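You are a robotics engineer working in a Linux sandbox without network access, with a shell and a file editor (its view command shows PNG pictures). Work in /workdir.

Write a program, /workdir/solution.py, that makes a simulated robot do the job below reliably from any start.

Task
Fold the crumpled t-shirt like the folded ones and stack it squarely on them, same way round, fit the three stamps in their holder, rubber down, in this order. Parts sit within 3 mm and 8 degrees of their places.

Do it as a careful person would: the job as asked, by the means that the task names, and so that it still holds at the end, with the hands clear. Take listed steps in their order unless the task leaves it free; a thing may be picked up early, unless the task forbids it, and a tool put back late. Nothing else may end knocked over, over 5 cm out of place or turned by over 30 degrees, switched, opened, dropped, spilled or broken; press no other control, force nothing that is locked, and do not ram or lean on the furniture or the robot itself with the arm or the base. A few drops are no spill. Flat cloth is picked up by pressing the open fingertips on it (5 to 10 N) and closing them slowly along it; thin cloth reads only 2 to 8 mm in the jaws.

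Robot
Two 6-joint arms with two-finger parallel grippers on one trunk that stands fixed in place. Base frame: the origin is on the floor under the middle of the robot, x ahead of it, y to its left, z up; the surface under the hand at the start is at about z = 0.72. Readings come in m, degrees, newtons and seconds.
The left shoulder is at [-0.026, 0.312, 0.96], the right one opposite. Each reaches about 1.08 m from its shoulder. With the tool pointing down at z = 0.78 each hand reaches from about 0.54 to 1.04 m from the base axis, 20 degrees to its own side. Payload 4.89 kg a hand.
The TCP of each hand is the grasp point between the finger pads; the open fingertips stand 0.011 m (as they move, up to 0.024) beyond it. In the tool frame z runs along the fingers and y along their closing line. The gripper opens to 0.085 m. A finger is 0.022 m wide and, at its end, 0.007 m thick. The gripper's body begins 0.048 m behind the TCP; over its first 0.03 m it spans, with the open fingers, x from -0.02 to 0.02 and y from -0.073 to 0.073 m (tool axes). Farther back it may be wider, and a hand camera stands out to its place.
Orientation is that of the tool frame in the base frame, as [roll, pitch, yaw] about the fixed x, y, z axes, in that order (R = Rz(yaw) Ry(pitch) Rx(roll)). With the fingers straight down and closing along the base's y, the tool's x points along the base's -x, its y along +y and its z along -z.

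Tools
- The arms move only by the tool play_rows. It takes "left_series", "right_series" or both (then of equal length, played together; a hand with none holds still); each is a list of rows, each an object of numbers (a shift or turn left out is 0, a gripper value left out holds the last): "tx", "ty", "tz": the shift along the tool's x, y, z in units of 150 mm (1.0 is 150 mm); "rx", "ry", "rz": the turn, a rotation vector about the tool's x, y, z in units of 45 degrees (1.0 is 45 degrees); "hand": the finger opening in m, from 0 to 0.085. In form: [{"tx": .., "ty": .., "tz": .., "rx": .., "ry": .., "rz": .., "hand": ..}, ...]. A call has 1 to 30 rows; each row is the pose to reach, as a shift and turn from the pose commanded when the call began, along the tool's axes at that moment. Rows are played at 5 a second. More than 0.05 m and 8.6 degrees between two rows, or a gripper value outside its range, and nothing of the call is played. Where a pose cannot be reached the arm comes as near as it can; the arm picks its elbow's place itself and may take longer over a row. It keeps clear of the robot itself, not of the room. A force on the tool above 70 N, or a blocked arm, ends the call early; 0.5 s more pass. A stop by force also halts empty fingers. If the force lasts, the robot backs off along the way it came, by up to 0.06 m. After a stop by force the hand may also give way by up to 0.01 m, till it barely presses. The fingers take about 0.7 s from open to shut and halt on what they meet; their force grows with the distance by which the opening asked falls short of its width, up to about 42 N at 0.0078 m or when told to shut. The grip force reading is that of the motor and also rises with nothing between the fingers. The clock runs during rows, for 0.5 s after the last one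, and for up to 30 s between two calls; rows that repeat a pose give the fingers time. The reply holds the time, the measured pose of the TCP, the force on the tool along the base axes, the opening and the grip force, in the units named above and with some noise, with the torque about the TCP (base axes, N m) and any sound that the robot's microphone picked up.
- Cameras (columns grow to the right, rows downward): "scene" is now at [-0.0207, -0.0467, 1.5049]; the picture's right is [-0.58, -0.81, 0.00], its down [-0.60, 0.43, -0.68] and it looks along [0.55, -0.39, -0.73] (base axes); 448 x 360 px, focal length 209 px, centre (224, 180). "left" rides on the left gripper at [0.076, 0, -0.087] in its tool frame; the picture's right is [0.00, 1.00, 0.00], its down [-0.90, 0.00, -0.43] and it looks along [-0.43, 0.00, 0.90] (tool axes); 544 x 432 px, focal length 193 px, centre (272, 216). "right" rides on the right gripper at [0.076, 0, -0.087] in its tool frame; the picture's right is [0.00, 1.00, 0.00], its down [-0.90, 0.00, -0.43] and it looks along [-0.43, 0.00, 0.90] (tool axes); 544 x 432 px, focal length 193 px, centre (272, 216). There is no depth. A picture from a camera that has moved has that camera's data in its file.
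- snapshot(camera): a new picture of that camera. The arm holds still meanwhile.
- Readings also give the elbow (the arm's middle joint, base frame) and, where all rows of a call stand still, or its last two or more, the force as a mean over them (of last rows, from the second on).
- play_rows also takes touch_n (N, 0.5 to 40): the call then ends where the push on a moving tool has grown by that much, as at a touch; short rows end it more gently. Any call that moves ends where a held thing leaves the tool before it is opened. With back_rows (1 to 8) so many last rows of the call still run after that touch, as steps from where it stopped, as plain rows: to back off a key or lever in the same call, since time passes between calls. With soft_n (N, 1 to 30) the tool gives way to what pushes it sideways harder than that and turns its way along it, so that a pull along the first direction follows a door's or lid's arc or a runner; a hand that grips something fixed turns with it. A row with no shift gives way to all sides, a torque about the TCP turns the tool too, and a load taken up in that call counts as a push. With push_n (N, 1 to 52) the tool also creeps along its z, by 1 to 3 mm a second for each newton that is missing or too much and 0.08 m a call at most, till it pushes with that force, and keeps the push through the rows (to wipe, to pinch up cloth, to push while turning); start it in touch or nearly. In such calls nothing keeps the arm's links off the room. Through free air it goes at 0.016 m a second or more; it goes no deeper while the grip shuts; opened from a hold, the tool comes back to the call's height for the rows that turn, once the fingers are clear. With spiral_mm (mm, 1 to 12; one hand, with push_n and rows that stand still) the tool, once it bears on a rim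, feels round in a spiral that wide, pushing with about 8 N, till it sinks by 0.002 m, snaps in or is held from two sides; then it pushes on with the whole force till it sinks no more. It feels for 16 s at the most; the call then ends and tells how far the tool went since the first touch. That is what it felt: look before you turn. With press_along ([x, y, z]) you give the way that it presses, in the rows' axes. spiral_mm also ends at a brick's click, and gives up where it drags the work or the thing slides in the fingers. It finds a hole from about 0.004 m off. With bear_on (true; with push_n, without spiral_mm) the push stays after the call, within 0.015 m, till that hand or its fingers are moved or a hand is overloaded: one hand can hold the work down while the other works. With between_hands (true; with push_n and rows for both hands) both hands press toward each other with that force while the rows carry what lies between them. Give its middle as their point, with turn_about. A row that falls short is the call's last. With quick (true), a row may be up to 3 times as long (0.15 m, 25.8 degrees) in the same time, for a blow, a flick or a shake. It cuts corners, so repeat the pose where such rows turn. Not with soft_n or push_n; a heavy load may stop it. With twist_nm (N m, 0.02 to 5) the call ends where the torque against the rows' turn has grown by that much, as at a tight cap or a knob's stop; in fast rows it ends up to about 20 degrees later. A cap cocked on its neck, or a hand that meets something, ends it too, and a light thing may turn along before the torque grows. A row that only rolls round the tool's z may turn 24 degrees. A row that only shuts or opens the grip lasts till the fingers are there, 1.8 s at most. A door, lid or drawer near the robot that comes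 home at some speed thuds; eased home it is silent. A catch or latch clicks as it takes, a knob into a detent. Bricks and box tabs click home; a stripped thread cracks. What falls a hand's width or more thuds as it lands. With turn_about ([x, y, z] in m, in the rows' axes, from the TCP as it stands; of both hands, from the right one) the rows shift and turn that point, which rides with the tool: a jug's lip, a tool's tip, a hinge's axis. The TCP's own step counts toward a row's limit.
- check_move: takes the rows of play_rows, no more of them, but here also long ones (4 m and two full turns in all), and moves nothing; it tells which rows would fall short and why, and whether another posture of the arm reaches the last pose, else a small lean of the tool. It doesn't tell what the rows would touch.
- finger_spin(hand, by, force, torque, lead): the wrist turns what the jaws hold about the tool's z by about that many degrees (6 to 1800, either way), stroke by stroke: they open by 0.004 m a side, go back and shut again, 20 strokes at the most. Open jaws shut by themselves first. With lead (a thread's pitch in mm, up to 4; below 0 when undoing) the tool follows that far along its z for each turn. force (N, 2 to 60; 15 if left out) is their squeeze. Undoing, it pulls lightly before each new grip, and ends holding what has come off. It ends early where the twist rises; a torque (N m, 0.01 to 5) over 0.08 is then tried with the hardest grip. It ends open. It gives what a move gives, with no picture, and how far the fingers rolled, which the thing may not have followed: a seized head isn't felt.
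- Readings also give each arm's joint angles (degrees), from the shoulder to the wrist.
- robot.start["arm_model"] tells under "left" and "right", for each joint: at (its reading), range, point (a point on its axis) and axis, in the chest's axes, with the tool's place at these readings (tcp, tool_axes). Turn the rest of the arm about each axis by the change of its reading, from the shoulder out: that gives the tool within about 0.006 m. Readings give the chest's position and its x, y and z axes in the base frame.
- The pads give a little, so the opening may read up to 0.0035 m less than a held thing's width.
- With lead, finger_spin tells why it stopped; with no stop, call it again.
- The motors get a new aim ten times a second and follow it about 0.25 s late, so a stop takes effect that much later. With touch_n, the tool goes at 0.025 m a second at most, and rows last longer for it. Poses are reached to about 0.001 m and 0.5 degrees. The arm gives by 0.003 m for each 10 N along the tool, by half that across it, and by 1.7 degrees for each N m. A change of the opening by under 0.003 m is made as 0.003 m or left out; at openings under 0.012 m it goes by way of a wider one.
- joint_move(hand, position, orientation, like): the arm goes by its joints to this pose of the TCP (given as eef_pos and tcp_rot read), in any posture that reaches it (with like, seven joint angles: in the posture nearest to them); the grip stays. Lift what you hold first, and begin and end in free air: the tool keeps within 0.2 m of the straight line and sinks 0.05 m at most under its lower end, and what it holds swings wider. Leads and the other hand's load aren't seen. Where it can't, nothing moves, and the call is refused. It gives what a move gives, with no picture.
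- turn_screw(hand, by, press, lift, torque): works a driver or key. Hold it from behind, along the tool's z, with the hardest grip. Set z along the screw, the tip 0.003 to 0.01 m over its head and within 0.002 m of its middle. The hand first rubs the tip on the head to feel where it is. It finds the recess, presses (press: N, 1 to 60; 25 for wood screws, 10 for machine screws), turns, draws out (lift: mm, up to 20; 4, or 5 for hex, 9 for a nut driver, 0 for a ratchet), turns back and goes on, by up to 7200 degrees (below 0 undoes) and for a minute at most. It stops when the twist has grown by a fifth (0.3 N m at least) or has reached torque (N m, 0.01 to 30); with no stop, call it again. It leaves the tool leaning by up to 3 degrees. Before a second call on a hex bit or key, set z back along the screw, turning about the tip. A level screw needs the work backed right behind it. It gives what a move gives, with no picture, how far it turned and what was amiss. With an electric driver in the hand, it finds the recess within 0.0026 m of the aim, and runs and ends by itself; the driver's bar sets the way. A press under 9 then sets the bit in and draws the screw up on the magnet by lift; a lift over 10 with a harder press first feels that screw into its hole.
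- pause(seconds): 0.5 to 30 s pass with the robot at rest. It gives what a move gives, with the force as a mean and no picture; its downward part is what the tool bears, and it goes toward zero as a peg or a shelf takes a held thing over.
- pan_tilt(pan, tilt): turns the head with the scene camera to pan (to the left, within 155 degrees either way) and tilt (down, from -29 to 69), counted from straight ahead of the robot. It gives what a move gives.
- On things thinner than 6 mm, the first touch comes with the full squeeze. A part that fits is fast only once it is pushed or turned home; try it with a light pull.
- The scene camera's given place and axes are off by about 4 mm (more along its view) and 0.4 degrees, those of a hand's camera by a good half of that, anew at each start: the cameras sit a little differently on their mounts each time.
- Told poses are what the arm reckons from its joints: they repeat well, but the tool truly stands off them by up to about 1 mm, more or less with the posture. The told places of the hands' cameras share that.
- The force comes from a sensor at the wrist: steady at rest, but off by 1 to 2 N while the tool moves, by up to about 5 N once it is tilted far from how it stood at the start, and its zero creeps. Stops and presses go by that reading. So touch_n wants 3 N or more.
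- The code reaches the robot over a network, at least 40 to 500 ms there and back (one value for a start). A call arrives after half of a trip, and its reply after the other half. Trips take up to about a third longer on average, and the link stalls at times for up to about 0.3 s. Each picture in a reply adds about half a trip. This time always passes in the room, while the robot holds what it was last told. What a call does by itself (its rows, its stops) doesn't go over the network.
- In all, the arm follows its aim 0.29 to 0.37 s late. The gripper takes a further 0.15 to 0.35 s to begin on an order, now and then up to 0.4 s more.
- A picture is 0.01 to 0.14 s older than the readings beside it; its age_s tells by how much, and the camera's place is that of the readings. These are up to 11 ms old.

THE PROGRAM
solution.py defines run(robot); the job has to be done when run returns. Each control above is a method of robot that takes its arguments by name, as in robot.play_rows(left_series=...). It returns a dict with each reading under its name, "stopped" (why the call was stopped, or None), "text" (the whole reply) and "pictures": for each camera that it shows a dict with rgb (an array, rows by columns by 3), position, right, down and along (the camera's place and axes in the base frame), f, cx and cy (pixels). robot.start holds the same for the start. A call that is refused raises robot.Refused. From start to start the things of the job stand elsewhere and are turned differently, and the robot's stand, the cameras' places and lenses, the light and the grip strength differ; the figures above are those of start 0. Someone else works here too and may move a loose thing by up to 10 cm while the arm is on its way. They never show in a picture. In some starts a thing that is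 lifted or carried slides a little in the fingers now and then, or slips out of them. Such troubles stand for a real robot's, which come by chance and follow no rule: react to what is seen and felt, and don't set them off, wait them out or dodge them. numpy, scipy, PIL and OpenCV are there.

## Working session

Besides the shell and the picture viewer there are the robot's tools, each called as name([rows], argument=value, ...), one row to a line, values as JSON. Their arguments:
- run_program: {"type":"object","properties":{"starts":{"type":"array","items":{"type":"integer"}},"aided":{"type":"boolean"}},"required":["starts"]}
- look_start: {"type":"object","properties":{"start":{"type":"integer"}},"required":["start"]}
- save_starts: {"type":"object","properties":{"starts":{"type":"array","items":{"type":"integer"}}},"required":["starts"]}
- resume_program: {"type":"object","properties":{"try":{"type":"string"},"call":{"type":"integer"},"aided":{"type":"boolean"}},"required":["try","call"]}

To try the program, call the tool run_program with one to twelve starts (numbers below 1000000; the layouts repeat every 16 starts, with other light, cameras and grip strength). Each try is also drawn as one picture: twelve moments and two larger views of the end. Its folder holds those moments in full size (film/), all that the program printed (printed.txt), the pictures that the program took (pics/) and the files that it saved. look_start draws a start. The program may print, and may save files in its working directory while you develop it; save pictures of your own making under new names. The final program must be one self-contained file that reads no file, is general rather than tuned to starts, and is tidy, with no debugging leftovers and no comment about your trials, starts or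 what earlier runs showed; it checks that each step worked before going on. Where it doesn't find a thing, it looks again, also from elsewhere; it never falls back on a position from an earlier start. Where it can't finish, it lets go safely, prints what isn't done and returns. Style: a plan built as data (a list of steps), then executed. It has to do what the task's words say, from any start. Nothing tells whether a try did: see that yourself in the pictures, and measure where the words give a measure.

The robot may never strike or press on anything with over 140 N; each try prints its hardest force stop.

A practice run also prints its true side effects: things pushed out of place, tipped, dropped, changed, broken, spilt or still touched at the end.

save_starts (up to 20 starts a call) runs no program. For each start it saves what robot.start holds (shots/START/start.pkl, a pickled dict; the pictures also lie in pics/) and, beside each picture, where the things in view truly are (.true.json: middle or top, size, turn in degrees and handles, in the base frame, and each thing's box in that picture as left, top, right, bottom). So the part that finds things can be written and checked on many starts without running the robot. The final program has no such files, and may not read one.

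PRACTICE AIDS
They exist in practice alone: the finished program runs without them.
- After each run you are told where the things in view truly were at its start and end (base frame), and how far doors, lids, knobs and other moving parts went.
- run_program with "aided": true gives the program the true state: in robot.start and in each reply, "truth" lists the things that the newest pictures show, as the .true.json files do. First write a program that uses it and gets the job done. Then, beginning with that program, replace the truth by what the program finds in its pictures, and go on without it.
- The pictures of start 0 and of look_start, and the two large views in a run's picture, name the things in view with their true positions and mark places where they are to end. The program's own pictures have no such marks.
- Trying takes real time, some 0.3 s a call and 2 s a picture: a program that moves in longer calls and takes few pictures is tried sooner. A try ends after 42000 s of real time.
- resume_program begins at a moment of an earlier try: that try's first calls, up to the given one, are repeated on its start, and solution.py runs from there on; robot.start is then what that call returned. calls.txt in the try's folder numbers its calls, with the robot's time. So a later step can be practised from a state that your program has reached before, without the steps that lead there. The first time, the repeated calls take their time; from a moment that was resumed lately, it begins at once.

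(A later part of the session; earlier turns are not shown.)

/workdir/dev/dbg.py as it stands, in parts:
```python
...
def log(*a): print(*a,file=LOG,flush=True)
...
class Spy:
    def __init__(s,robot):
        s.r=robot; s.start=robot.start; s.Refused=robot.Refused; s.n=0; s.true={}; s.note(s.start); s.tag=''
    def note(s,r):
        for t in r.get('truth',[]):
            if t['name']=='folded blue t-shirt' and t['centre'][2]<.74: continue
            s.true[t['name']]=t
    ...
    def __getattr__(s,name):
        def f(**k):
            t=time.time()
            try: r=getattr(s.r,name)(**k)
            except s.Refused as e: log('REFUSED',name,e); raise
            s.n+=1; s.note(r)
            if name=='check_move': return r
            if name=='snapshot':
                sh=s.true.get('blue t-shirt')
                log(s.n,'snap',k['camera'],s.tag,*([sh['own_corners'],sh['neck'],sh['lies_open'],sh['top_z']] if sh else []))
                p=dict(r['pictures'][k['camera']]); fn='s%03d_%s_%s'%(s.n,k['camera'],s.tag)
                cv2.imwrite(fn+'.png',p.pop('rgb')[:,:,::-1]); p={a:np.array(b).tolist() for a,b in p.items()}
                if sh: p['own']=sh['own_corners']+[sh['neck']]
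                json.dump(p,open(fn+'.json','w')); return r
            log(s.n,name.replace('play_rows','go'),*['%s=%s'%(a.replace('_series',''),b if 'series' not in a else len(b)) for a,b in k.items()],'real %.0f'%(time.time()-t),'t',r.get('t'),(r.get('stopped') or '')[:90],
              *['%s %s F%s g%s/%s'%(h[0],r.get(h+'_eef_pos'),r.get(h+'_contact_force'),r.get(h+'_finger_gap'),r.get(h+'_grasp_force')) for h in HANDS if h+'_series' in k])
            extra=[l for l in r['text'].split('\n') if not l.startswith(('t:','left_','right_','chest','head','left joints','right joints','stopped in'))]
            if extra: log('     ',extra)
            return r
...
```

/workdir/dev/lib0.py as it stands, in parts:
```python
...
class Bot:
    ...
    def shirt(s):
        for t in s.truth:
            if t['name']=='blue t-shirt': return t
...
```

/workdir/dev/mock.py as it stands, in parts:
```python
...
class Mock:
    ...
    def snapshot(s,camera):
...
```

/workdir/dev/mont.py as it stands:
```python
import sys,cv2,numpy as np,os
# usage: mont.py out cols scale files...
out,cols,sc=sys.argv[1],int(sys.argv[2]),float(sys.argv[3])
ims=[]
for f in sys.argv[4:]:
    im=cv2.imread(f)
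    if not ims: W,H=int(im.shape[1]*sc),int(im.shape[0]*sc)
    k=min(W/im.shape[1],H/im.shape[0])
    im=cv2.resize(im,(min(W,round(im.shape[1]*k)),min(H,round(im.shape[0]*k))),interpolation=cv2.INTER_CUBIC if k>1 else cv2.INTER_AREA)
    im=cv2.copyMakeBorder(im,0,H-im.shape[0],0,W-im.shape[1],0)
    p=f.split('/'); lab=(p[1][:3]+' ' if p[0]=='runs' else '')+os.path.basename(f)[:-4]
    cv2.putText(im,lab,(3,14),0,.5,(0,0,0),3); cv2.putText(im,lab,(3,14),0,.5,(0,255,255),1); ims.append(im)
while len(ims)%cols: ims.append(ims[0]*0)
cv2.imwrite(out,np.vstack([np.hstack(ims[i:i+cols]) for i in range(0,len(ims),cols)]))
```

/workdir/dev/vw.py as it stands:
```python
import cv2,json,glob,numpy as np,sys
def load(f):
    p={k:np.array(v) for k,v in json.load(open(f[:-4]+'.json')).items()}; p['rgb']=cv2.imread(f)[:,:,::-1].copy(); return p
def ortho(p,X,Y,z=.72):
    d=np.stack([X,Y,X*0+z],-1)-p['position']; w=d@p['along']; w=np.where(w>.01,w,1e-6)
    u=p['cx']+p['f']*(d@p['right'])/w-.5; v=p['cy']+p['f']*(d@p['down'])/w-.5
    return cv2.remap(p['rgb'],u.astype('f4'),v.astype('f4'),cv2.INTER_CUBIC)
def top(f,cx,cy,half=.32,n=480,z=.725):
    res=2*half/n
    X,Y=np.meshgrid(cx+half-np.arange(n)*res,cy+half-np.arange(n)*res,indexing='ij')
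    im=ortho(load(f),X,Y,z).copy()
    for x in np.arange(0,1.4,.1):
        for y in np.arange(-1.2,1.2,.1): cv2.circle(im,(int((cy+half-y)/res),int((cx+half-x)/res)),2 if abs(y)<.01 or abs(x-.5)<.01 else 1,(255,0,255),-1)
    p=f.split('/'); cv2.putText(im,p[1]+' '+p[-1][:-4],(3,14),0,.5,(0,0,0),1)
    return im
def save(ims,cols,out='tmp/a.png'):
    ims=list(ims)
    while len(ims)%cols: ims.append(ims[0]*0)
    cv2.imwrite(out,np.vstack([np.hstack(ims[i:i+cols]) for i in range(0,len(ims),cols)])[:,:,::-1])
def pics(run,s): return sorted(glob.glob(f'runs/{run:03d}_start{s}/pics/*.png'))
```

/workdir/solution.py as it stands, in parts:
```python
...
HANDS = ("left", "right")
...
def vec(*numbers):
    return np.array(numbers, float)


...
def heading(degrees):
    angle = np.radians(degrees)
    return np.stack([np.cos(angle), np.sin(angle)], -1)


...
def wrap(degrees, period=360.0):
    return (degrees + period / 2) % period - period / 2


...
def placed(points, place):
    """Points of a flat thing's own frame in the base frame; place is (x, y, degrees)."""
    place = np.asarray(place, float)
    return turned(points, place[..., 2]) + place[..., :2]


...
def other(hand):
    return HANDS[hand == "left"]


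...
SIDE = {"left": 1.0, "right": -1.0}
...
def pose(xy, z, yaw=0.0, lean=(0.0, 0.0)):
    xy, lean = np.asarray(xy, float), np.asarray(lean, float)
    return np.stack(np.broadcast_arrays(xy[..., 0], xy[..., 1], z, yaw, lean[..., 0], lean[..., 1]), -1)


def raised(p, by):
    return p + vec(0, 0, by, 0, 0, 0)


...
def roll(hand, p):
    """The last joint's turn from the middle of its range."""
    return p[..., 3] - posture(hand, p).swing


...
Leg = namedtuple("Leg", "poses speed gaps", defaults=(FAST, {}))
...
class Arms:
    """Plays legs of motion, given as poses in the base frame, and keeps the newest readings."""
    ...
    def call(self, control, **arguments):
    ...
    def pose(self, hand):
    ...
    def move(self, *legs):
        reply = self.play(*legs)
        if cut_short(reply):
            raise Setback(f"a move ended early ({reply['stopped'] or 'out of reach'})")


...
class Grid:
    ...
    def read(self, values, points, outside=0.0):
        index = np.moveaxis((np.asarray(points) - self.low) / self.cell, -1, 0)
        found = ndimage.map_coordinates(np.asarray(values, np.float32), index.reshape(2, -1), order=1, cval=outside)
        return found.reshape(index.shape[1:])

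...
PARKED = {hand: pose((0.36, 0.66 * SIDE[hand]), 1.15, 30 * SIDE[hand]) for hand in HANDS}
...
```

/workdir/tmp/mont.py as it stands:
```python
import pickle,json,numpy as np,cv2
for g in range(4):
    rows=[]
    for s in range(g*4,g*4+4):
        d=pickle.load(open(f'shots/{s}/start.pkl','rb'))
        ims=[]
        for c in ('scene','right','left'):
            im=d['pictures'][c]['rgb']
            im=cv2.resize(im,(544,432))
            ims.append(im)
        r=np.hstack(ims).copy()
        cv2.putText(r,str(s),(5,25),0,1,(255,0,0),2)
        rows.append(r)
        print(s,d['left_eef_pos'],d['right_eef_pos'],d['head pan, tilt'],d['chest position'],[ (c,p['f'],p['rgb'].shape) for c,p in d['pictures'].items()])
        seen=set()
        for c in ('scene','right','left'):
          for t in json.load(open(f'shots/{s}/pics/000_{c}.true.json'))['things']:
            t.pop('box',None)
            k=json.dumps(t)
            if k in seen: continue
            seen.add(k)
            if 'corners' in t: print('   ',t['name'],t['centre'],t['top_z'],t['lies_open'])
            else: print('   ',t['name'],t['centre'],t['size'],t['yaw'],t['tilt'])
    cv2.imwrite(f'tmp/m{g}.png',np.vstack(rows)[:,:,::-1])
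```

```bash
cd /workdir && cat > tmp/v1.py <<'E'
import sys; sys.path.insert(0,'dev')
from vw import *
R='runs/007_start2/'
ims=[top(R+'s021_right_open0.png',.53,.1,.34,560),top(R+'s033_right_open1.png',.48,.13,.32,560),top(R+'s043_right_side1.png',.48,.13,.32,560),top(R+'s053_right_side-1.png',.48,.13,.32,560),top(R+'s063_right_half.png',.43,.06,.2,560,z=.74),top(R+'s076_left_pile.png',.38,.67,.2,560,z=.775)]
save(ims,3)
E
python3 tmp/v1.py
```

```text
(no output)
```

View /workdir/tmp/a.png

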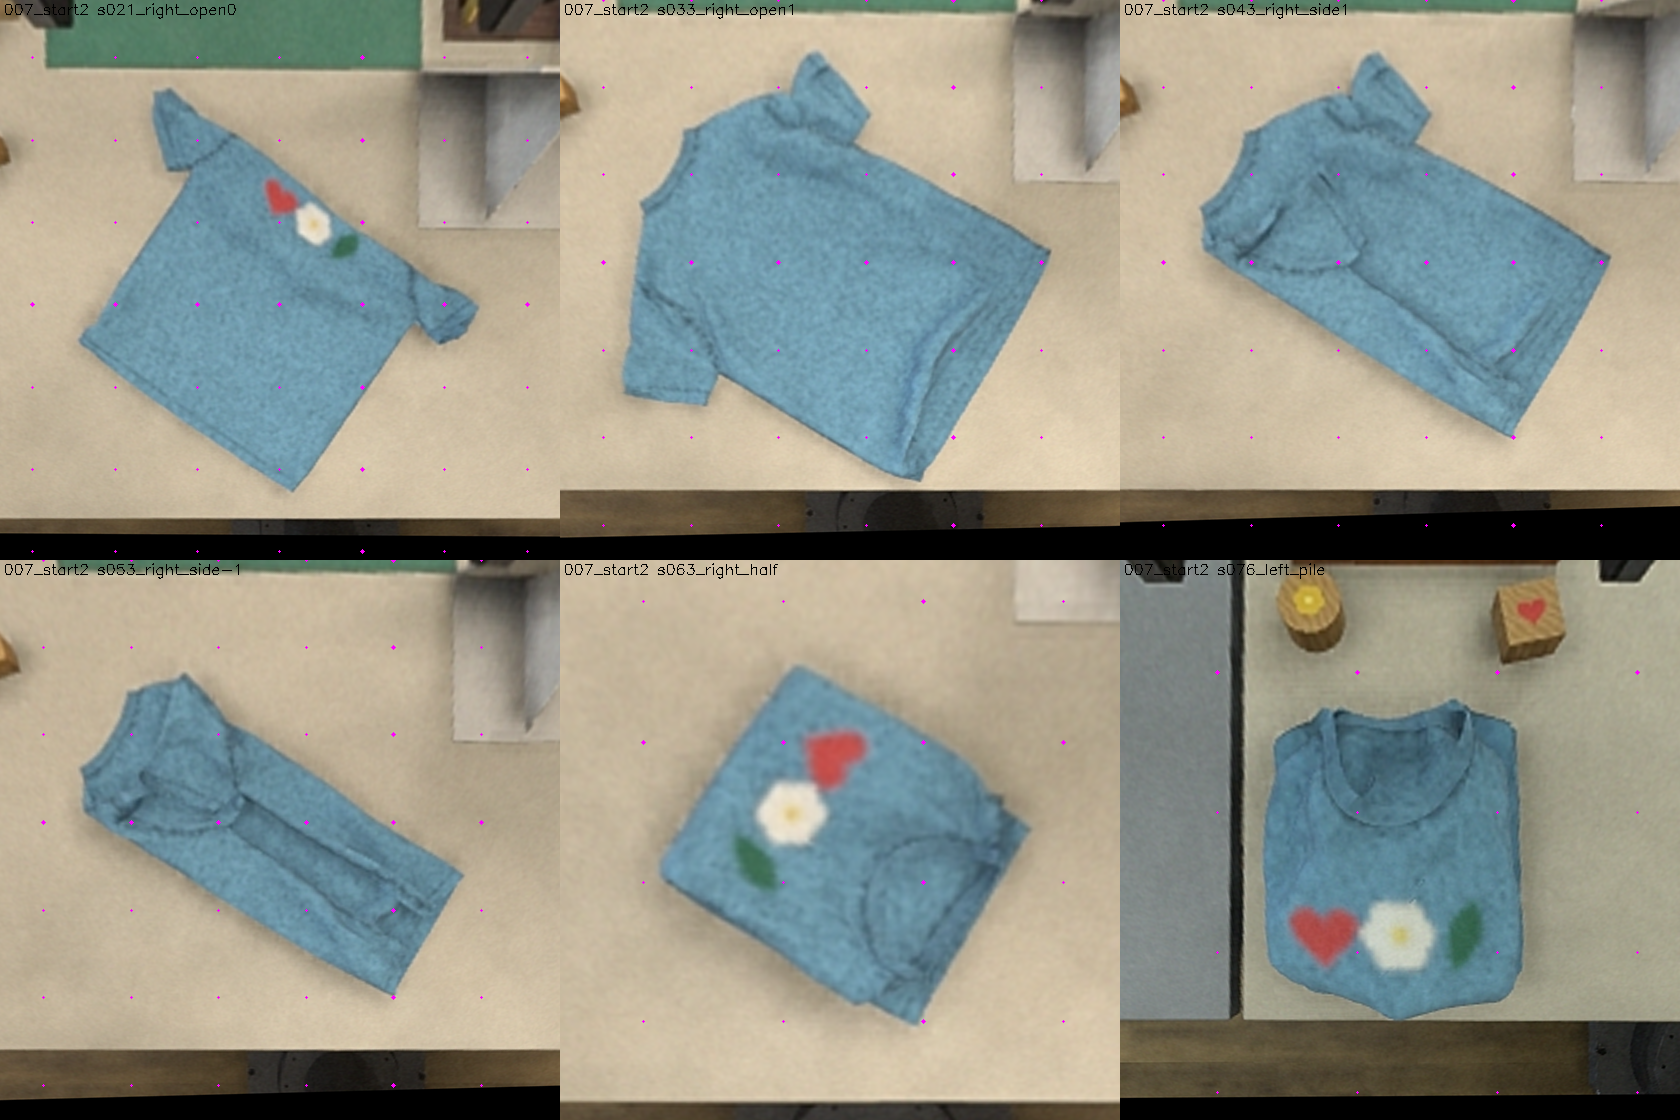

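```bash
cd /workdir && ls runs/007_start2/film runs/007_start2/pics | head -60; cat runs/007_start2/printed.txt | head -40; python3 dev/mont.py tmp/a.png 3 1.2 runs/007_start2/s067_left_pinch.png runs/007_start2/s069_scene_carry.png runs/007_start2/s070_left_carry.png runs/007_start2/s073_left_laid.png runs/007_start2/s076_left_pile.png runs/007_start2/s060_left_laid.png
```

```text
runs/007_start2/film:
00_0s.png
01_12s.png
02_36s.png
03_44s.png
04_57s.png
05_69s.png
06_88s.png
07_101s.png
08_114s.png
09_127s.png
10_143s.png
11_157s.png

runs/007_start2/pics:
000_left.json
000_left.png
000_right.json
000_right.png
000_scene.json
000_scene.png
004_left.json
004_left.png
009_left.json
009_left.png
013_right.json
013_right.png
018_right.json
018_right.png
022_scene.json
022_scene.png
028_right.json
028_right.png
033_left.json
033_left.png
034_right.json
034_right.png
036_scene.json
036_scene.png
038_left.json
038_left.png
042_right.json
042_right.png
047_left.json
047_left.png
048_right.json
048_right.png
051_left.json
051_left.png
055_right.json
055_right.png
061_left.json
061_left.png
062_right.json
062_right.png
064_left.json
064_left.png
068_right.json
068_right.png
073_left.json
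```

View /workdir/tmp/a.png

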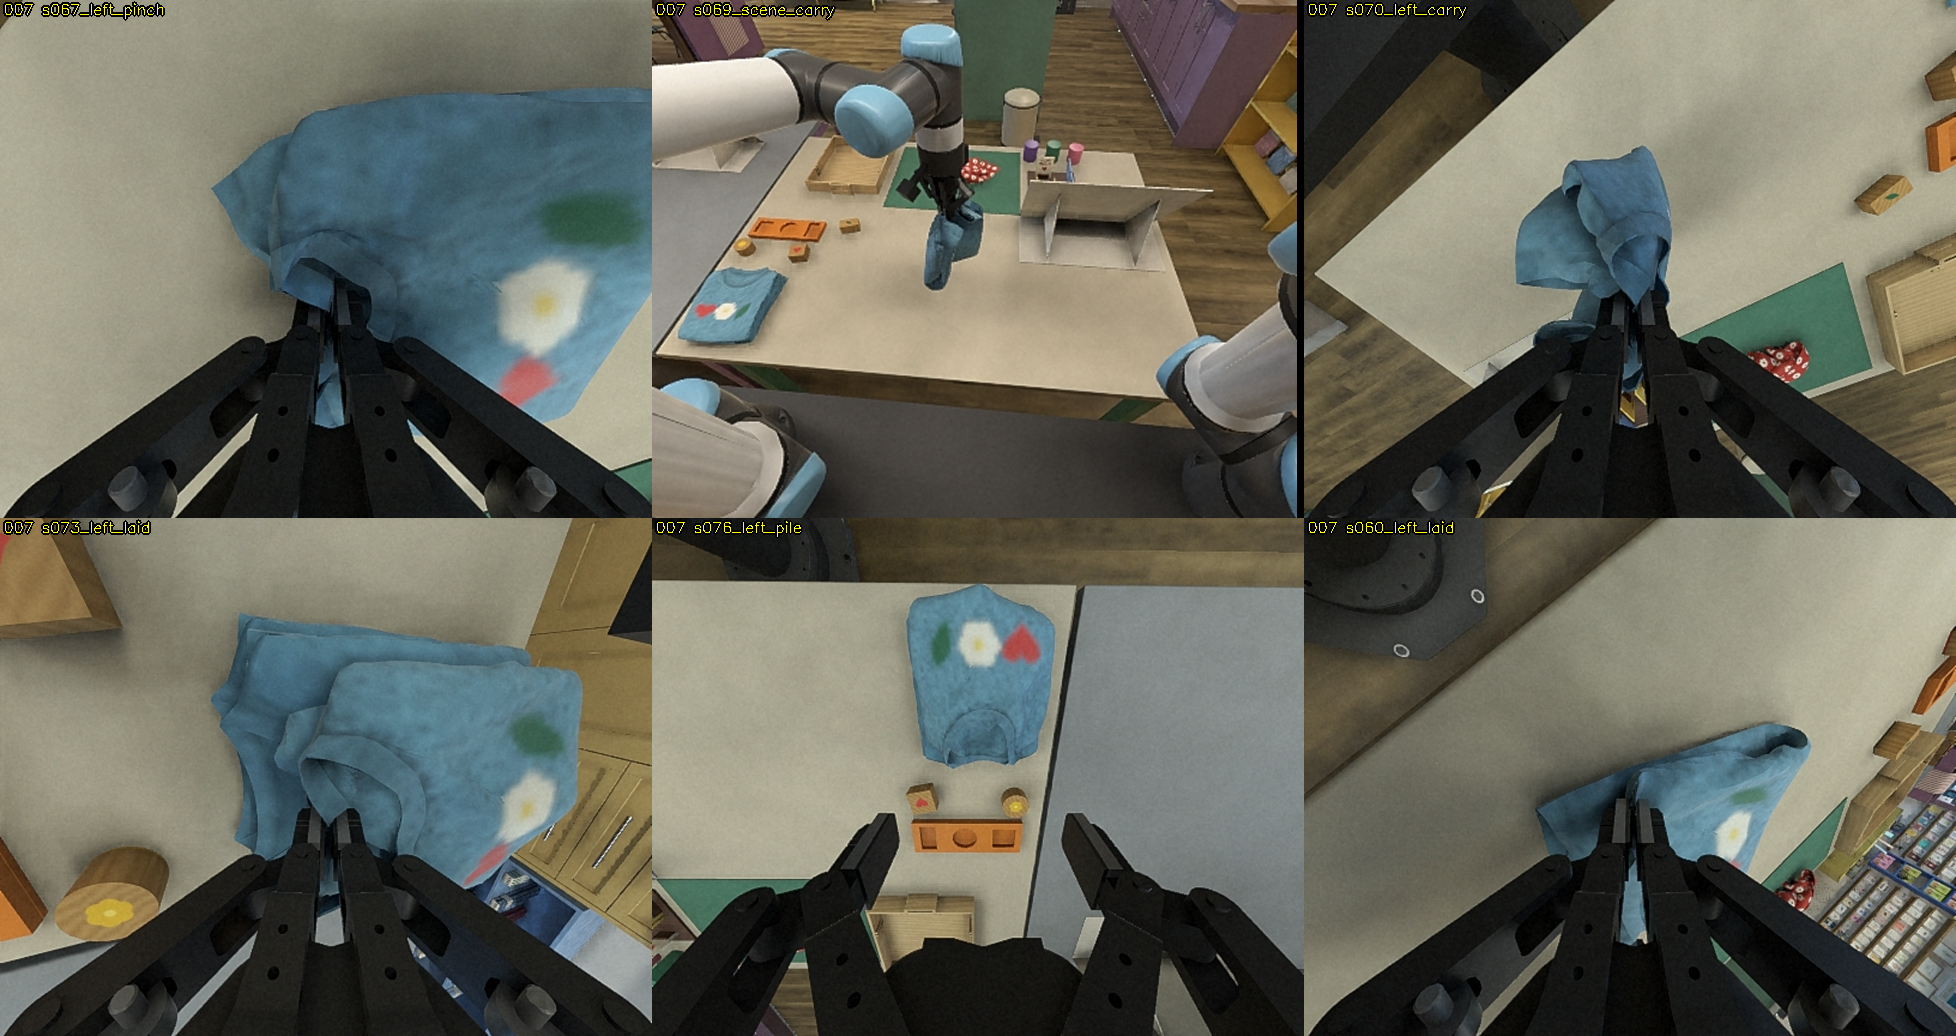

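View /workdir/runs/007_start2/film.png

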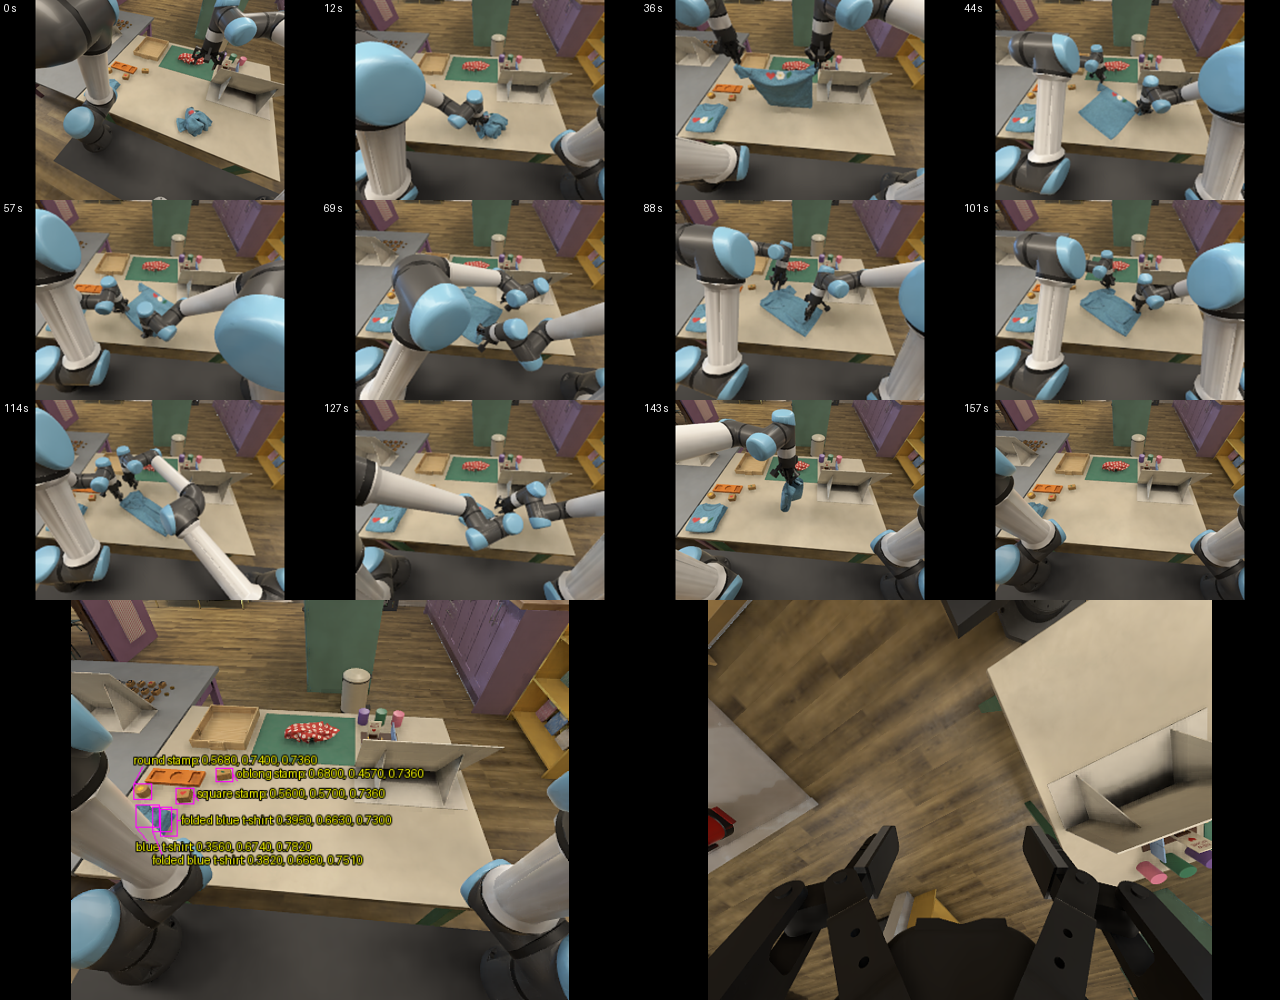

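```bash
cd /workdir && cat > tmp/v1.py <<'E'
import sys; sys.path.insert(0,'dev')
from vw import *
ims=[]
for s in (1,9,12,13):
    for f in sorted(glob.glob(f'runs/007_start{s}/s*_open*.png')):
        o=np.array(json.load(open(f[:-4]+'.json'))['own']); c=(o.min(0)+o.max(0))/2
        ims.append(top(f,c[0],c[1],.33,460))
print(len(ims)); save(ims,4)
E
python3 tmp/v1.py; for s in 1 9 12 13; do echo == $s; grep -E "^(hold|lay|spread|flat)|snap right open" runs/007_start$s/log.txt | cut -c1-220; done
```

```text
10
== 1
flat [ 0.619  0.284 50.   ] [0.032 0.034 0.024 0.013]
spread [  0.579   0.02  -40.   ] 0.04131161997269331 0.03329151 0.04588579696061732
21 snap right open0 [[0.393, 0.155, 0.722], [0.348, -0.114, 0.722], [0.444, -0.15, 0.724], [0.717, 0.197, 0.726]] [0.52, 0.088, 0.722] 0.5 0.754
hold [-0.425  0.125] True [  0.781  -0.061 -11.103]
lay [ 0.599  0.244 50.   ] 0.001998459173178416 -0.002107798363037029
== 9
flat [   0.257    0.068 -160.   ] [0.035 0.036 0.036 0.041]
spread [  0.579   0.1   -40.   ] 0.03940091238496365 0.018703958 0.04449716688423783
21 snap right open0 [[0.435, 0.389, 0.722], [0.237, 0.193, 0.723], [0.44, -0.082, 0.721], [0.722, 0.272, 0.721]] [0.539, 0.121, 0.722] 0.79 0.752
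hold [-0.425  0.125] True [  0.643   0.025 -40.986]
lay [ 0.549  0.265 60.   ] 0.007566846816884758 -0.006133143739377968
33 snap right open1 [[0.474, -0.146, 0.748], [0.248, 0.013, 0.736], [0.318, 0.305, 0.722], [0.701, 0.079, 0.727]] [0.555, 0.262, 0.722] 0.92 0.748
hold [-0.425  0.125] False [ 0.576  0.27  56.199]
lay [ 0.646  0.297 40.   ] 0.016116193736724564 0.009617807774789325
45 snap right open2 [[0.432, -0.088, 0.73], [0.251, 0.129, 0.739], [0.433, 0.398, 0.729], [0.691, 0.096, 0.722]] [0.629, 0.299, 0.722] 0.88 0.757
hold [-0.425  0.125] False [ 0.645  0.317 42.99 ]
lay [ 0.646  0.297 40.   ] 0.03162687274174611 0.009617807774789325
57 snap right open3 [[0.457, -0.066, 0.722], [0.257, 0.143, 0.731], [0.419, 0.405, 0.721], [0.662, 0.101, 0.721]] [0.633, 0.289, 0.722] 0.87 0.762
== 12
flat [   0.308    0.104 -170.   ] [0.053 0.035 0.035 0.041]
spread [  0.582  -0.024 -20.   ] 0.03284206268501546 0.026093556 0.03572611433037275
21 snap right open0 [[0.403, -0.015, 0.738], [0.507, -0.278, 0.724], [0.314, -0.069, 0.721], [0.641, 0.204, 0.731]] [0.43, 0.144, 0.722] 0.62 0.742
hold [-0.425  0.125] True [ 0.807  0.059 31.018]
lay [ 0.589  0.265 60.   ] -0.013328278960549386 0.005720733137829912
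33 snap right open1 [[0.336, 0.195, 0.722], [0.265, -0.05, 0.744], [0.569, -0.113, 0.756], [0.669, 0.185, 0.722]] [0.634, -0.068, 0.724] 0.73 0.763
hold [-0.041  0.122] True [  0.651  -0.07  -32.26 ]
lay [   0.297    0.028 -160.   ] -0.004040969046330719 0.02064363661197072
45 snap right open2 [[0.638, 0.248, 0.721], [0.71, -0.035, 0.726], [0.376, -0.029, 0.736], [0.373, 0.199, 0.721]] [0.426, 0.089, 0.726] 0.72 0.762
hold [-0.425  0.125] False [   0.278    0.042 -170.352]
lay [   0.297    0.108 -160.   ] -0.07780874532866235 0.02132654921848851
== 13
flat [   0.254   -0.017 -140.   ] [ 0.    -0.006  0.026 -0.015]
spread [  0.318   0.224 160.   ] 0.03260425871583554 0.011163572 0.036546657117336
21 snap right open0 [[0.543, 0.182, 0.727], [0.329, -0.049, 0.731], [0.385, -0.029, 0.728], [0.386, 0.437, 0.729]] [0.457, 0.21, 0.726] 0.53 0.746
hold [-0.425  0.125] False [  0.121   0.335 139.199]
lay [   0.254   -0.017 -140.   ] -0.018380870248068584 -0.021706697340972077
33 snap right open1 [[0.47, 0.364, 0.728], [0.674, 0.143, 0.73], [0.655, 0.136, 0.742], [0.195, 0.116, 0.727]] [0.431, 0.004, 0.724] 0.68 0.748
hold [-0.425  0.125] False [   0.27    -0.038 -136.666]
lay [   0.254   -0.017 -140.   ] -0.07800933410256129 -0.021706697340972077
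```

View /workdir/tmp/a.png

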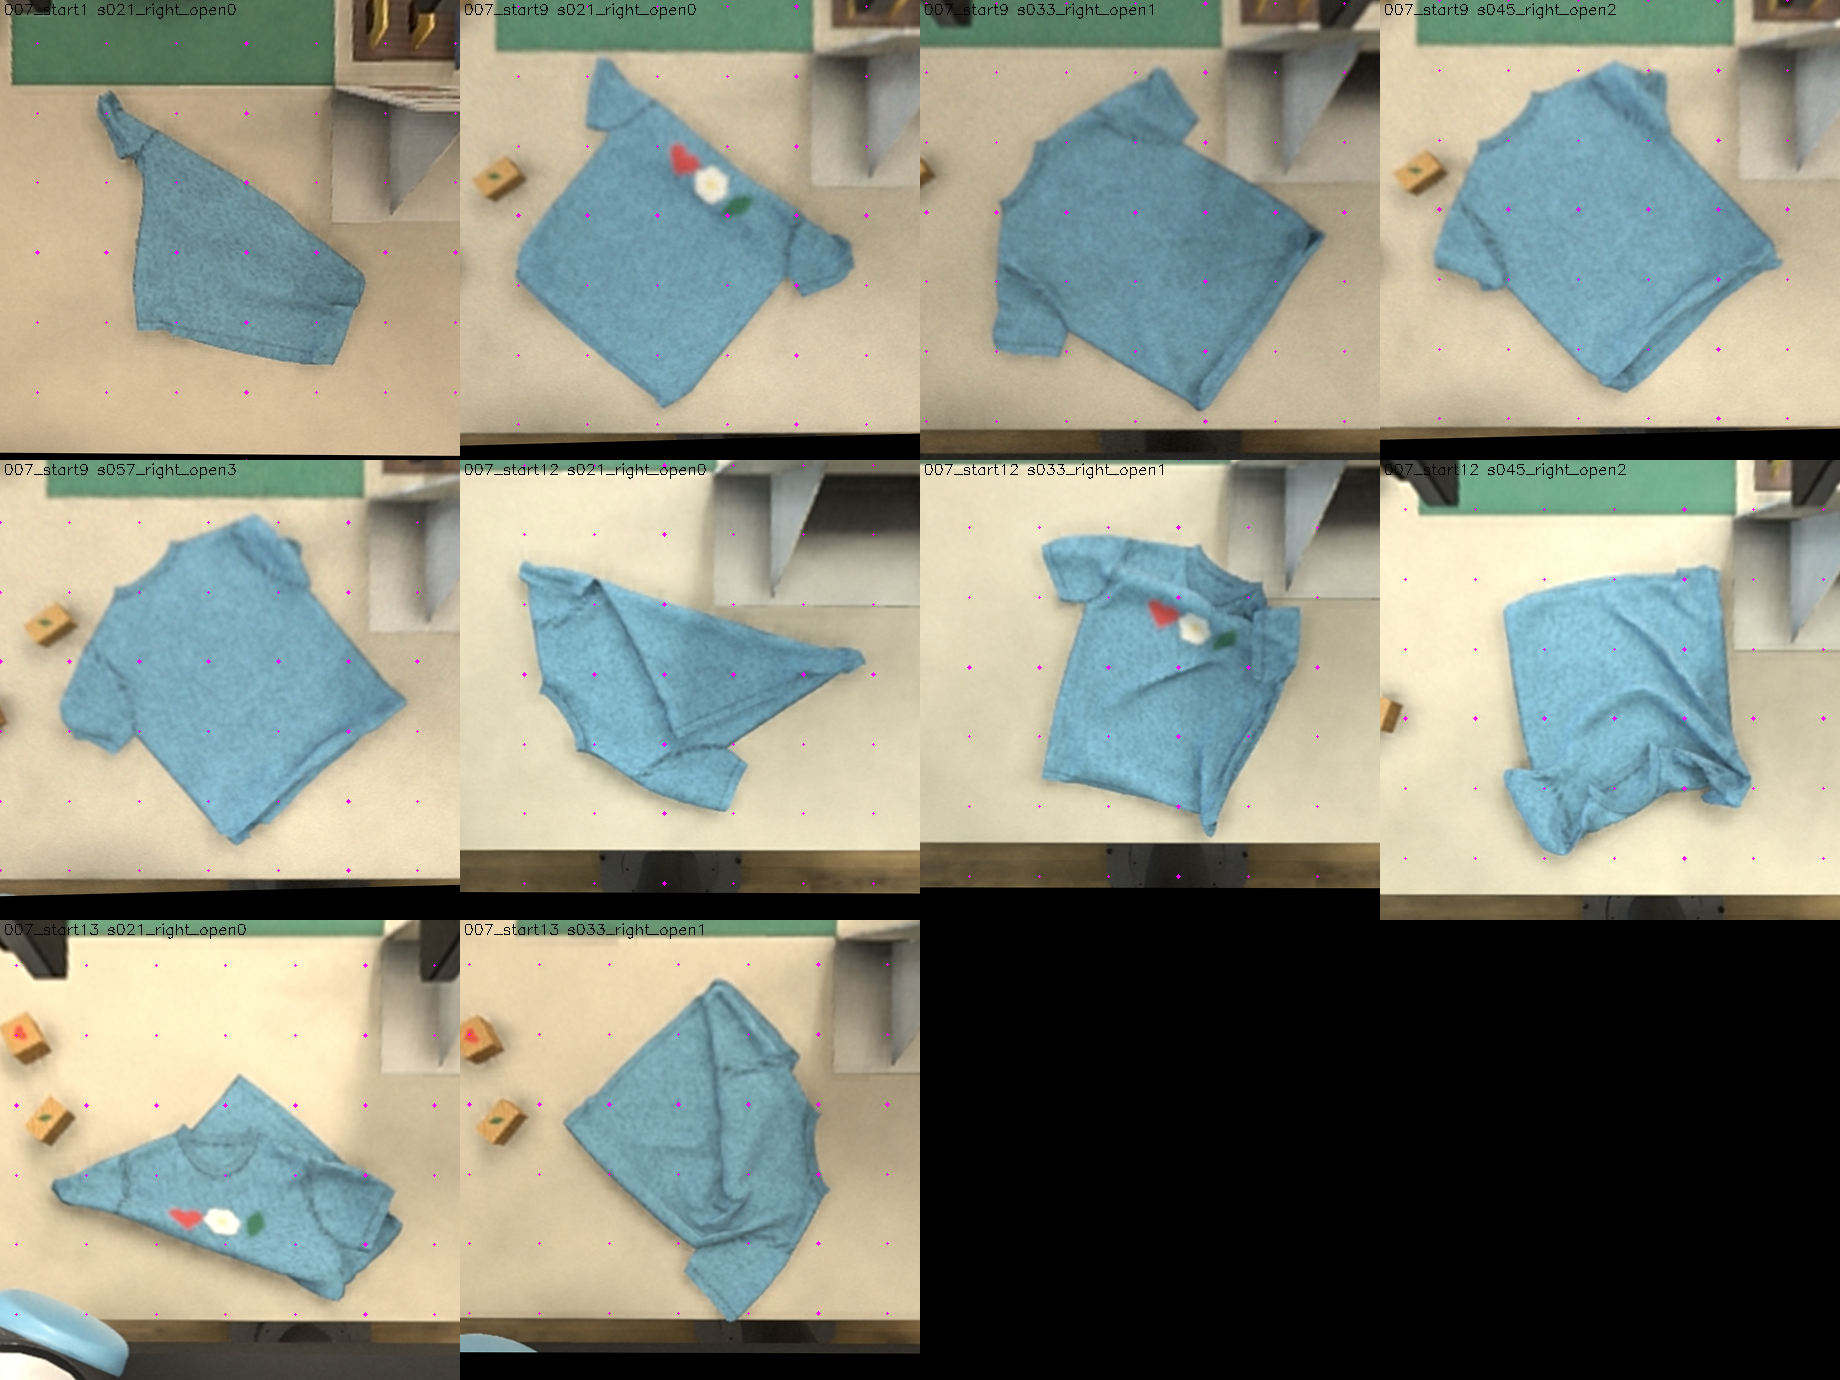

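```bash
cd /workdir
ls runs/004_start3 runs/006_start0 | head -60; cat dev/e3.py | head -50; python3 - <<'E'
import json,pickle,numpy as np
for L in range(16):
    t=json.load(open(f'/workdir/shots/{L}/pics/000_scene.true.json'))
    s=pickle.load(open(f'/workdir/shots/{L}/start.pkl','rb'))
    print(L,s['left_eef_pos'],s['right_eef_pos'],[(x['name'][:6],x['centre'][:2],x.get('yaw')) for x in t['things'] if 'stamp' in x['name'] or ('folded' in x['name'] and x['centre'][2]>.74)])
print(t.keys()); print(t['things'][-1])
E
```

```text
runs/004_start3:
calls.txt
film.png
printed.txt
solution.py

runs/006_start0:
calls.txt
checks.pkl
film.png
log.txt
printed.txt
solution.py
def yaw_for(d):
    a=np.degrees(np.arctan2(d[1],d[0]))-90
    return (a+90)%180-90
def pinch(b,h,xy,d,g,push):
    R=down(yaw_for(d)); z=.72+tip(g)
    b.go({h:([*xy,.86],R),'v':.1,'g'+h[0]:g},{h:([*xy,z+.015],R)},{h:([*xy,z+(.004 if push else .001)],R),'v':.008})
    if push: b.grip([h],[g,g]+list(np.linspace(g,0,5)[1:]),push_n=7)
    else:
        b.play({h:[(A(*xy,.72+tip(x)+.0005),R,x) for x in np.linspace(g,0,5)[1:]]})
def run(robot):
    b=Bot(robot); L=b.layout()
    along,inset,g,push={1:(0,.02,.04,1),2:(1,.005,.05,1),8:(0,.02,.04,0),12:(1,.005,.05,0),14:(0,.015,.07,1),11:(1,.03,.03,1)}[L]
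    t=b.shirt(); c=A(*t['centre'][:2]); k=A(*t['own_corners'][3][:2]); d=unit(c-k)
    edge={1:.19,2:.24,8:.24,12:.24,14:.19,11:.24}[L]; x0=edge+.17; y0={1:0,2:.05,8:-.05,12:.05,14:-.02,11:-.05}[L]
    b.call('pan_tilt',pan=0,tilt=50)
    b.go(dict(right=([.42,-.42,1.15],rot([1,0,0],70)@down(-90)),left=([.36,.25,1.0],None),v=.1))
    pinch(b,'left',k+d*inset,d if along else A(-d[1],d[0]),g,push)
    b.snap('left')
    b.go(dict(left=(b.pos('left')+[0,0,.1],None)),dict(left=([x0,y0-.05,1.42],None),v=.08))
    b.snap('right'); b.snap('scene'); b.snap('left'); b.tell()
    cs=np.array(b.shirt()['own_corners']); hang=1.42-cs[:,2].min(); log('hang',hang)
    ya=y0-.28
    b.go(dict(left=([x0,ya,.72+hang+.02],None),right=([.40,-.65,1.15],down(0)),v=.07),dict(left=([x0,ya+hang*.95,.82],None),v=.07))
    b.snap('scene'); b.tell()
    b.go(dict(right=([x0+.05,ya+.05,1.1],None),v=.1))
    b.snap('right')
    cs=np.array(b.shirt()['own_corners'])[:,:2]; P=b.pos('left')[:2]
    k=cs[np.argmax(np.linalg.norm(cs-P,axis=1))]; d=unit(P-k)
    pinch(b,'right',k+d*inset,d if along else A(-d[1],d[0]),g,push)
    b.snap('right')
    w=np.linalg.norm(b.pos('left')-b.pos('right')); ym=y0+.05
    b.go(dict(left=([x0,ym+w/2,1.15],None),right=([x0,ym-w/2,1.15],None),v=.07))
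    b.go(dict(left=([x0,ym+w/2+.1,1.15],None),right=([x0,ym-w/2-.1,1.15],None),v=.01),touch_n=4)
    b.snap('scene'); b.snap('right'); b.snap('left'); b.tell()
    l,r=b.pos('left'),b.pos('right'); l[1]-=.005; r[1]+=.005
    at=lambda x,z,v: dict(left=([x,l[1],z],None),right=([x,r[1],z],None),v=v)
    b.go(at(edge+.3,1.08,.06),at(edge+.05,.77,.06))
    b.grip(['left','right'],[.05])
    b.go(at(edge+.05,.9,.06),dict(left=([.45,.45,1.15],down()),right=([.5,-.3,1.15],down()),v=.1))
    b.snap('scene'); b.snap('right'); b.tell()
0 [0.4683, -0.0747, 1.0001] [0.3646, -0.5504, 1.0378] [('square', [0.444, -0.35], 171.0), ('round ', [0.57, -0.093], -84.0), ('oblong', [0.559, -0.271], -21.0), ('folded', [0.376, -0.15], -89.0)]
1 [0.4687, 0.6304, 1.0671] [0.5605, 0.0066, 1.0293] [('square', [0.479, 0.431], 176.0), ('round ', [0.515, 0.659], -97.0), ('oblong', [0.515, 0.524], 156.0), ('folded', [0.333, 0.603], -89.0)]
2 [0.1554, 0.796, 1.091] [0.5604, 0.0213, 1.0335] [('square', [0.56, 0.57], -78.0), ('round ', [0.568, 0.74], -101.0), ('oblong', [0.68, 0.457], 18.0), ('folded', [0.382, 0.668], -86.0)]
3 [0.5599, -0.0259, 1.0217] [0.384, -0.5464, 1.0793] [('square', [0.573, -0.381], 99.0), ('round ', [0.568, -0.068], -85.0), ('oblong', [0.571, -0.22], 106.0), ('folded', [0.383, -0.147], -89.0)]
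4 [0.5562, -0.0729, 1.0209] [0.3531, -0.4921, 1.0659] [('square', [0.486, -0.327], 167.0), ('round ', [0.578, -0.001], 61.0), ('oblong', [0.574, -0.116], 7.0), ('folded', [0.385, -0.129], -84.0)]
5 [0.4675, -0.0788, 1.0014] [0.4288, -0.5167, 1.0158] [('square', [0.674, -0.326], 61.0), ('round ', [0.574, -0.062], -96.0), ('oblong', [0.574, -0.209], 69.0), ('folded', [0.383, -0.147], -89.0)]
6 [0.5546, 0.4343, 1.0888] [0.5473, -0.1213, 1.0823] [('square', [0.684, 0.273], -48.0), ('round ', [0.445, 0.363], -51.0), ('oblong', [0.535, 0.168], -61.0)]
7 [0.5595, -0.0159, 1.0493] [0.4326, -0.5801, 1.0705] [('square', [0.622, -0.387], -40.0), ('round ', [0.566, -0.056], -93.0), ('oblong', [0.574, -0.142], 13.0), ('folded', [0.383, -0.147], -89.0)]
8 [0.4252, 0.4875, 1.0307] [0.3826, 0.0668, 1.0942] [('square', [0.592, 0.339], -30.0), ('round ', [0.564, 0.628], -96.0), ('oblong', [0.552, 0.505], -2.0), ('folded', [0.378, 0.56], -87.0)]
9 [0.2908, 0.7669, 1.0129] [0.4659, 0.0904, 1.0151] [('square', [0.424, 0.517], -64.0), ('round ', [0.523, 0.738], -113.0), ('oblong', [0.55, 0.418], 35.0), ('folded', [0.333, 0.703], -89.0)]
10 [0.3494, 0.8986, 1.079] [0.5602, 0.0319, 0.9947] [('square', [0.608, 0.462], 132.0), ('round ', [0.467, 0.739], -77.0), ('oblong', [0.465, 0.614], -21.0), ('folded', [0.283, 0.653], -89.0)]
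11 [0.3125, 0.7855, 1.0045] [0.4677, 0.0776, 1.031] [('square', [0.606, 0.388], -104.0), ('round ', [0.565, 0.624], -83.0), ('oblong', [0.572, 0.698], 159.0), ('folded', [0.38, 0.557], -90.0)]
12 [0.3162, 0.7888, 1.0577] [0.5594, 0.0286, 1.0719] [('square', [0.504, 0.436], 160.0), ('round ', [0.575, 0.737], -90.0), ('oblong', [0.585, 0.549], 137.0), ('folded', [0.383, 0.653], -89.0)]
13 [0.3167, 0.7898, 1.0807] [0.5603, 0.0213, 1.0166] [('square', [0.584, 0.48], -152.0), ('round ', [0.522, 0.744], -80.0), ('oblong', [0.47, 0.445], -130.0), ('folded', [0.333, 0.703], -89.0)]
14 [0.4766, 0.6404, 1.0088] [0.5592, 0.0315, 1.0423] [('square', [0.532, 0.336], -26.0), ('round ', [0.512, 0.667], -88.0), ('oblong', [0.52, 0.607], 100.0), ('folded', [0.33, 0.577], -86.0)]
15 [0.4773, 0.5118, 1.0346] [0.5605, 0.0145, 1.0228] [('square', [0.588, 0.328], 171.0), ('round ', [0.523, 0.706], -83.0), ('oblong', [0.523, 0.525], 13.0), ('folded', [0.333, 0.603], -89.0)]
dict_keys(['time_s', 'things'])
{'name': 'short divider', 'centre': [0.83, -0.175, 0.751], 'size': [0.088, 0.004, 0.05], 'yaw': 180.0, 'tilt': 0, 'foot_top_z': [0.726, 0.776]}
```

look_start(start=13)

```text
t: 0.0
left_eef_pos: [0.3167, 0.7898, 1.0807]
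left_tcp_rot: [-180.0, 0.0, -180.0]
left_contact_force: [0.0, 0.0, 0.0]
left_moment: [0.0, 0.0, 0.0]
left_finger_gap: 0.0853
left_grasp_force: 0.0
left_joint angles: [-72.5, -7.8, 0.0, 106.4, 98.5, 90.0, -72.5]
left_elbow: [0.0489, 0.3629, 1.381]
right_eef_pos: [0.5603, 0.0213, 1.0166]
right_tcp_rot: [-180.0, 0.1, -180.0]
right_contact_force: [0.0, 0.0, 0.0]
right_moment: [0.0, 0.0, 0.0]
right_finger_gap: 0.0853
right_grasp_force: 0.1
right_joint angles: [29.8, 23.8, 0.0, 79.5, 103.4, 90.0, 29.8]
right_elbow: [0.206, -0.329, 1.349]
chest position: [0.0001, 0.0, 0.96]
chest axes: [[1.0, 0.0, 0.0], [0.0, 1.0, 0.0], [0.0, 0.0, 1.0]]
head pan, tilt: [21.9, 57.7]
pictures: runs/008_start13/pics/000_scene.png, runs/008_start13/pics/000_right.png, runs/008_start13/pics/000_left.png
```

View /workdir/runs/008_start13/pics/000_left.png

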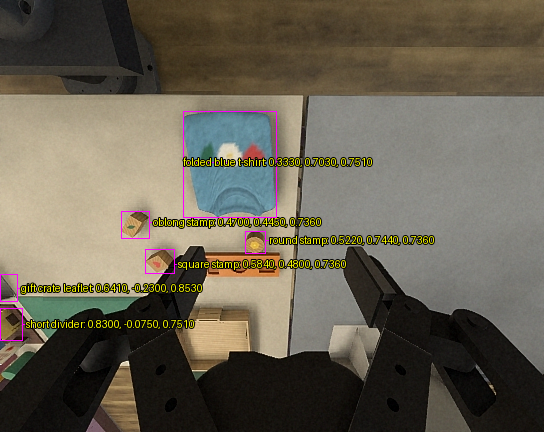

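```bash
cd /workdir && python3 -c "
import json
t=json.load(open('shots/13/pics/000_scene.true.json'))
for x in t['things']: print({k:v for k,v in x.items()})
"; ls runs/008_start13/pics
```

```text
{'name': 'blue t-shirt', 'centre': [0.355, -0.019, 0.755], 'corners': [[0.359, 0.096, 0.722], [0.266, -0.009, 0.722], [0.368, -0.134, 0.731], [0.469, -0.011, 0.721]], 'top_z': 0.838, 'own_corners': [[0.311, -0.006, 0.723], [0.346, -0.028, 0.721], [0.369, -0.103, 0.721], [0.377, 0.083, 0.721]], 'lies_open': 0.21, 'neck': [0.41, -0.026, 0.727], 'box': [239, 187, 298, 232]}
{'name': 'square stamp', 'centre': [0.584, 0.48, 0.736], 'size': [0.044, 0.044, 0.032], 'yaw': -152.0, 'tilt': 0, 'foot_top_z': [0.72, 0.752], 'box': [180, 131, 190, 142]}
{'name': 'round stamp', 'centre': [0.522, 0.744, 0.736], 'size': [0.048, 0.048, 0.032], 'yaw': -80.0, 'tilt': 0, 'foot_top_z': [0.72, 0.752]}
{'name': 'oblong stamp', 'centre': [0.47, 0.445, 0.736], 'size': [0.03, 0.056, 0.032], 'yaw': -130.0, 'tilt': 0, 'foot_top_z': [0.72, 0.752], 'box': [173, 149, 187, 161]}
{'name': 'folded blue t-shirt', 'centre': [0.333, 0.703, 0.751], 'size': [0.189, 0.229, 0.021], 'yaw': -89.0, 'tilt': 0, 'foot_top_z': [0.741, 0.762], 'box': [85, 150, 113, 181]}
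{'name': 'gift crate leaflet', 'centre': [0.641, -0.23, 0.853], 'size': [0.42, 0.193, 0.265], 'yaw': 90.0, 'tilt': 0, 'foot_top_z': [0.72, 0.985], 'box': [280, 125, 435, 208]}
{'name': 'short divider', 'centre': [0.83, -0.075, 0.751], 'size': [0.088, 0.004, 0.05], 'yaw': 180.0, 'tilt': 0, 'foot_top_z': [0.726, 0.776]}
{'name': 'short divider', 'centre': [0.83, -0.135, 0.751], 'size': [0.088, 0.004, 0.05], 'yaw': 180.0, 'tilt': 0, 'foot_top_z': [0.726, 0.776]}
000_left.json
000_left.png
000_right.json
000_right.png
000_scene.json
000_scene.png
```

```bash
cd /workdir && python3 - <<'E'
import re
s=open('dev/dbg.py').read()
s=s.replace("if sh: p['own']=sh['own_corners']+[sh['neck']]","if sh: p['own']=sh['own_corners']+[sh['neck']]\n                p['gap']=s.last.get(k['camera']+'_finger_gap',0); p['joints']=[s.last[h+'_eef_pos']+s.last[h+'_tcp_rot'] for h in HANDS]; json.dump(s.true,open('true%03d.json'%s.n,'w'))")
s=s.replace("s.n+=1; s.note(r)","s.n+=1; s.note(r)\n            if 'left_eef_pos' in r: s.last=r")
s=s.replace("s.note(s.start); s.tag=''","s.note(s.start); s.tag=''; s.last=s.start")
open('dev/dbg.py','w').write(s)
E
cat > dev/e6.py <<'E'
def run(robot):
    spy=Spy(robot); a=Arms(spy)
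    try:
        a.move(Leg({h:raised(a.pose(h),1.2-a.pose(h)[2]) for h in HANDS}),Leg({h:pose((.40,.75*SIDE[h]),1.28) for h in HANDS}))
        spy.tag='sv1'; a.snapshot('left'); a.snapshot('right'); a.call('pan_tilt',pan=0,tilt=55); a.snapshot('scene')
        a.move(Leg({h:pose((.62,.30*SIDE[h]),1.25) for h in HANDS}))
        spy.tag='sv2'; a.snapshot('left'); a.snapshot('right')
        t=spy.true['folded blue t-shirt']; pile=vec(*t['centre'][:2],t['yaw']+90); h='left' if pile[1]>.1 else 'right'
        a.move(Leg({h:pose(pile[:2],1.05,pile[2]),other(h):raised(PARKED[other(h)],.1)})); spy.tag='pile'; a.snapshot(h)
        c=placed(vec(.26,0),pile)
        a.move(Leg({h:pose(c,1.0,pile[2])})); spy.tag='area'; a.snapshot(h)
        for flip in (0,180):
            p=pose(c,.84,pile[2]+flip); p[3]+=wrap(roll(h,p))-roll(h,p); p[:2]+=heading(p[3])*.03; log('roll',roll(h,p))
            if abs(roll(h,p))<165: a.move(Leg({h:p})); spy.tag='holder%d'%flip; a.snapshot(h)
        for k in ('oblong','round','square'):
            t=spy.true[k+' stamp']; p=pose(t['centre'][:2],.84,wrap(t['yaw'],180)); p[:2]+=heading(p[3])*.03
            a.move(Leg({h:p})); spy.tag=k; a.snapshot(h)
    except Exception: log(traceback.format_exc())
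E
cat src/*.py dev/dbg.py dev/e6.py > solution.py; python3 dev/mock.py 6 && grep -E "WARN|roll|Trace|Error" tmp/mock/log.txt; for L in 0 1 2 9 10; do python3 dev/mock.py $L >/dev/null; grep -E "WARN|roll|Trace|Error" tmp/mock/log.txt; done
```

```text
time 0.10501313209533691
Traceback (most recent call last):
KeyError: 'folded blue t-shirt'
roll -11.797991095494329
roll 167.01982380712562
roll -30.520304588830626
roll 146.14294286007419
roll -31.271211110340516
roll 145.7533411767732
roll -38.33224994574583
roll 137.9097571613885
roll -37.60281809858863
roll 138.18360469065053
```

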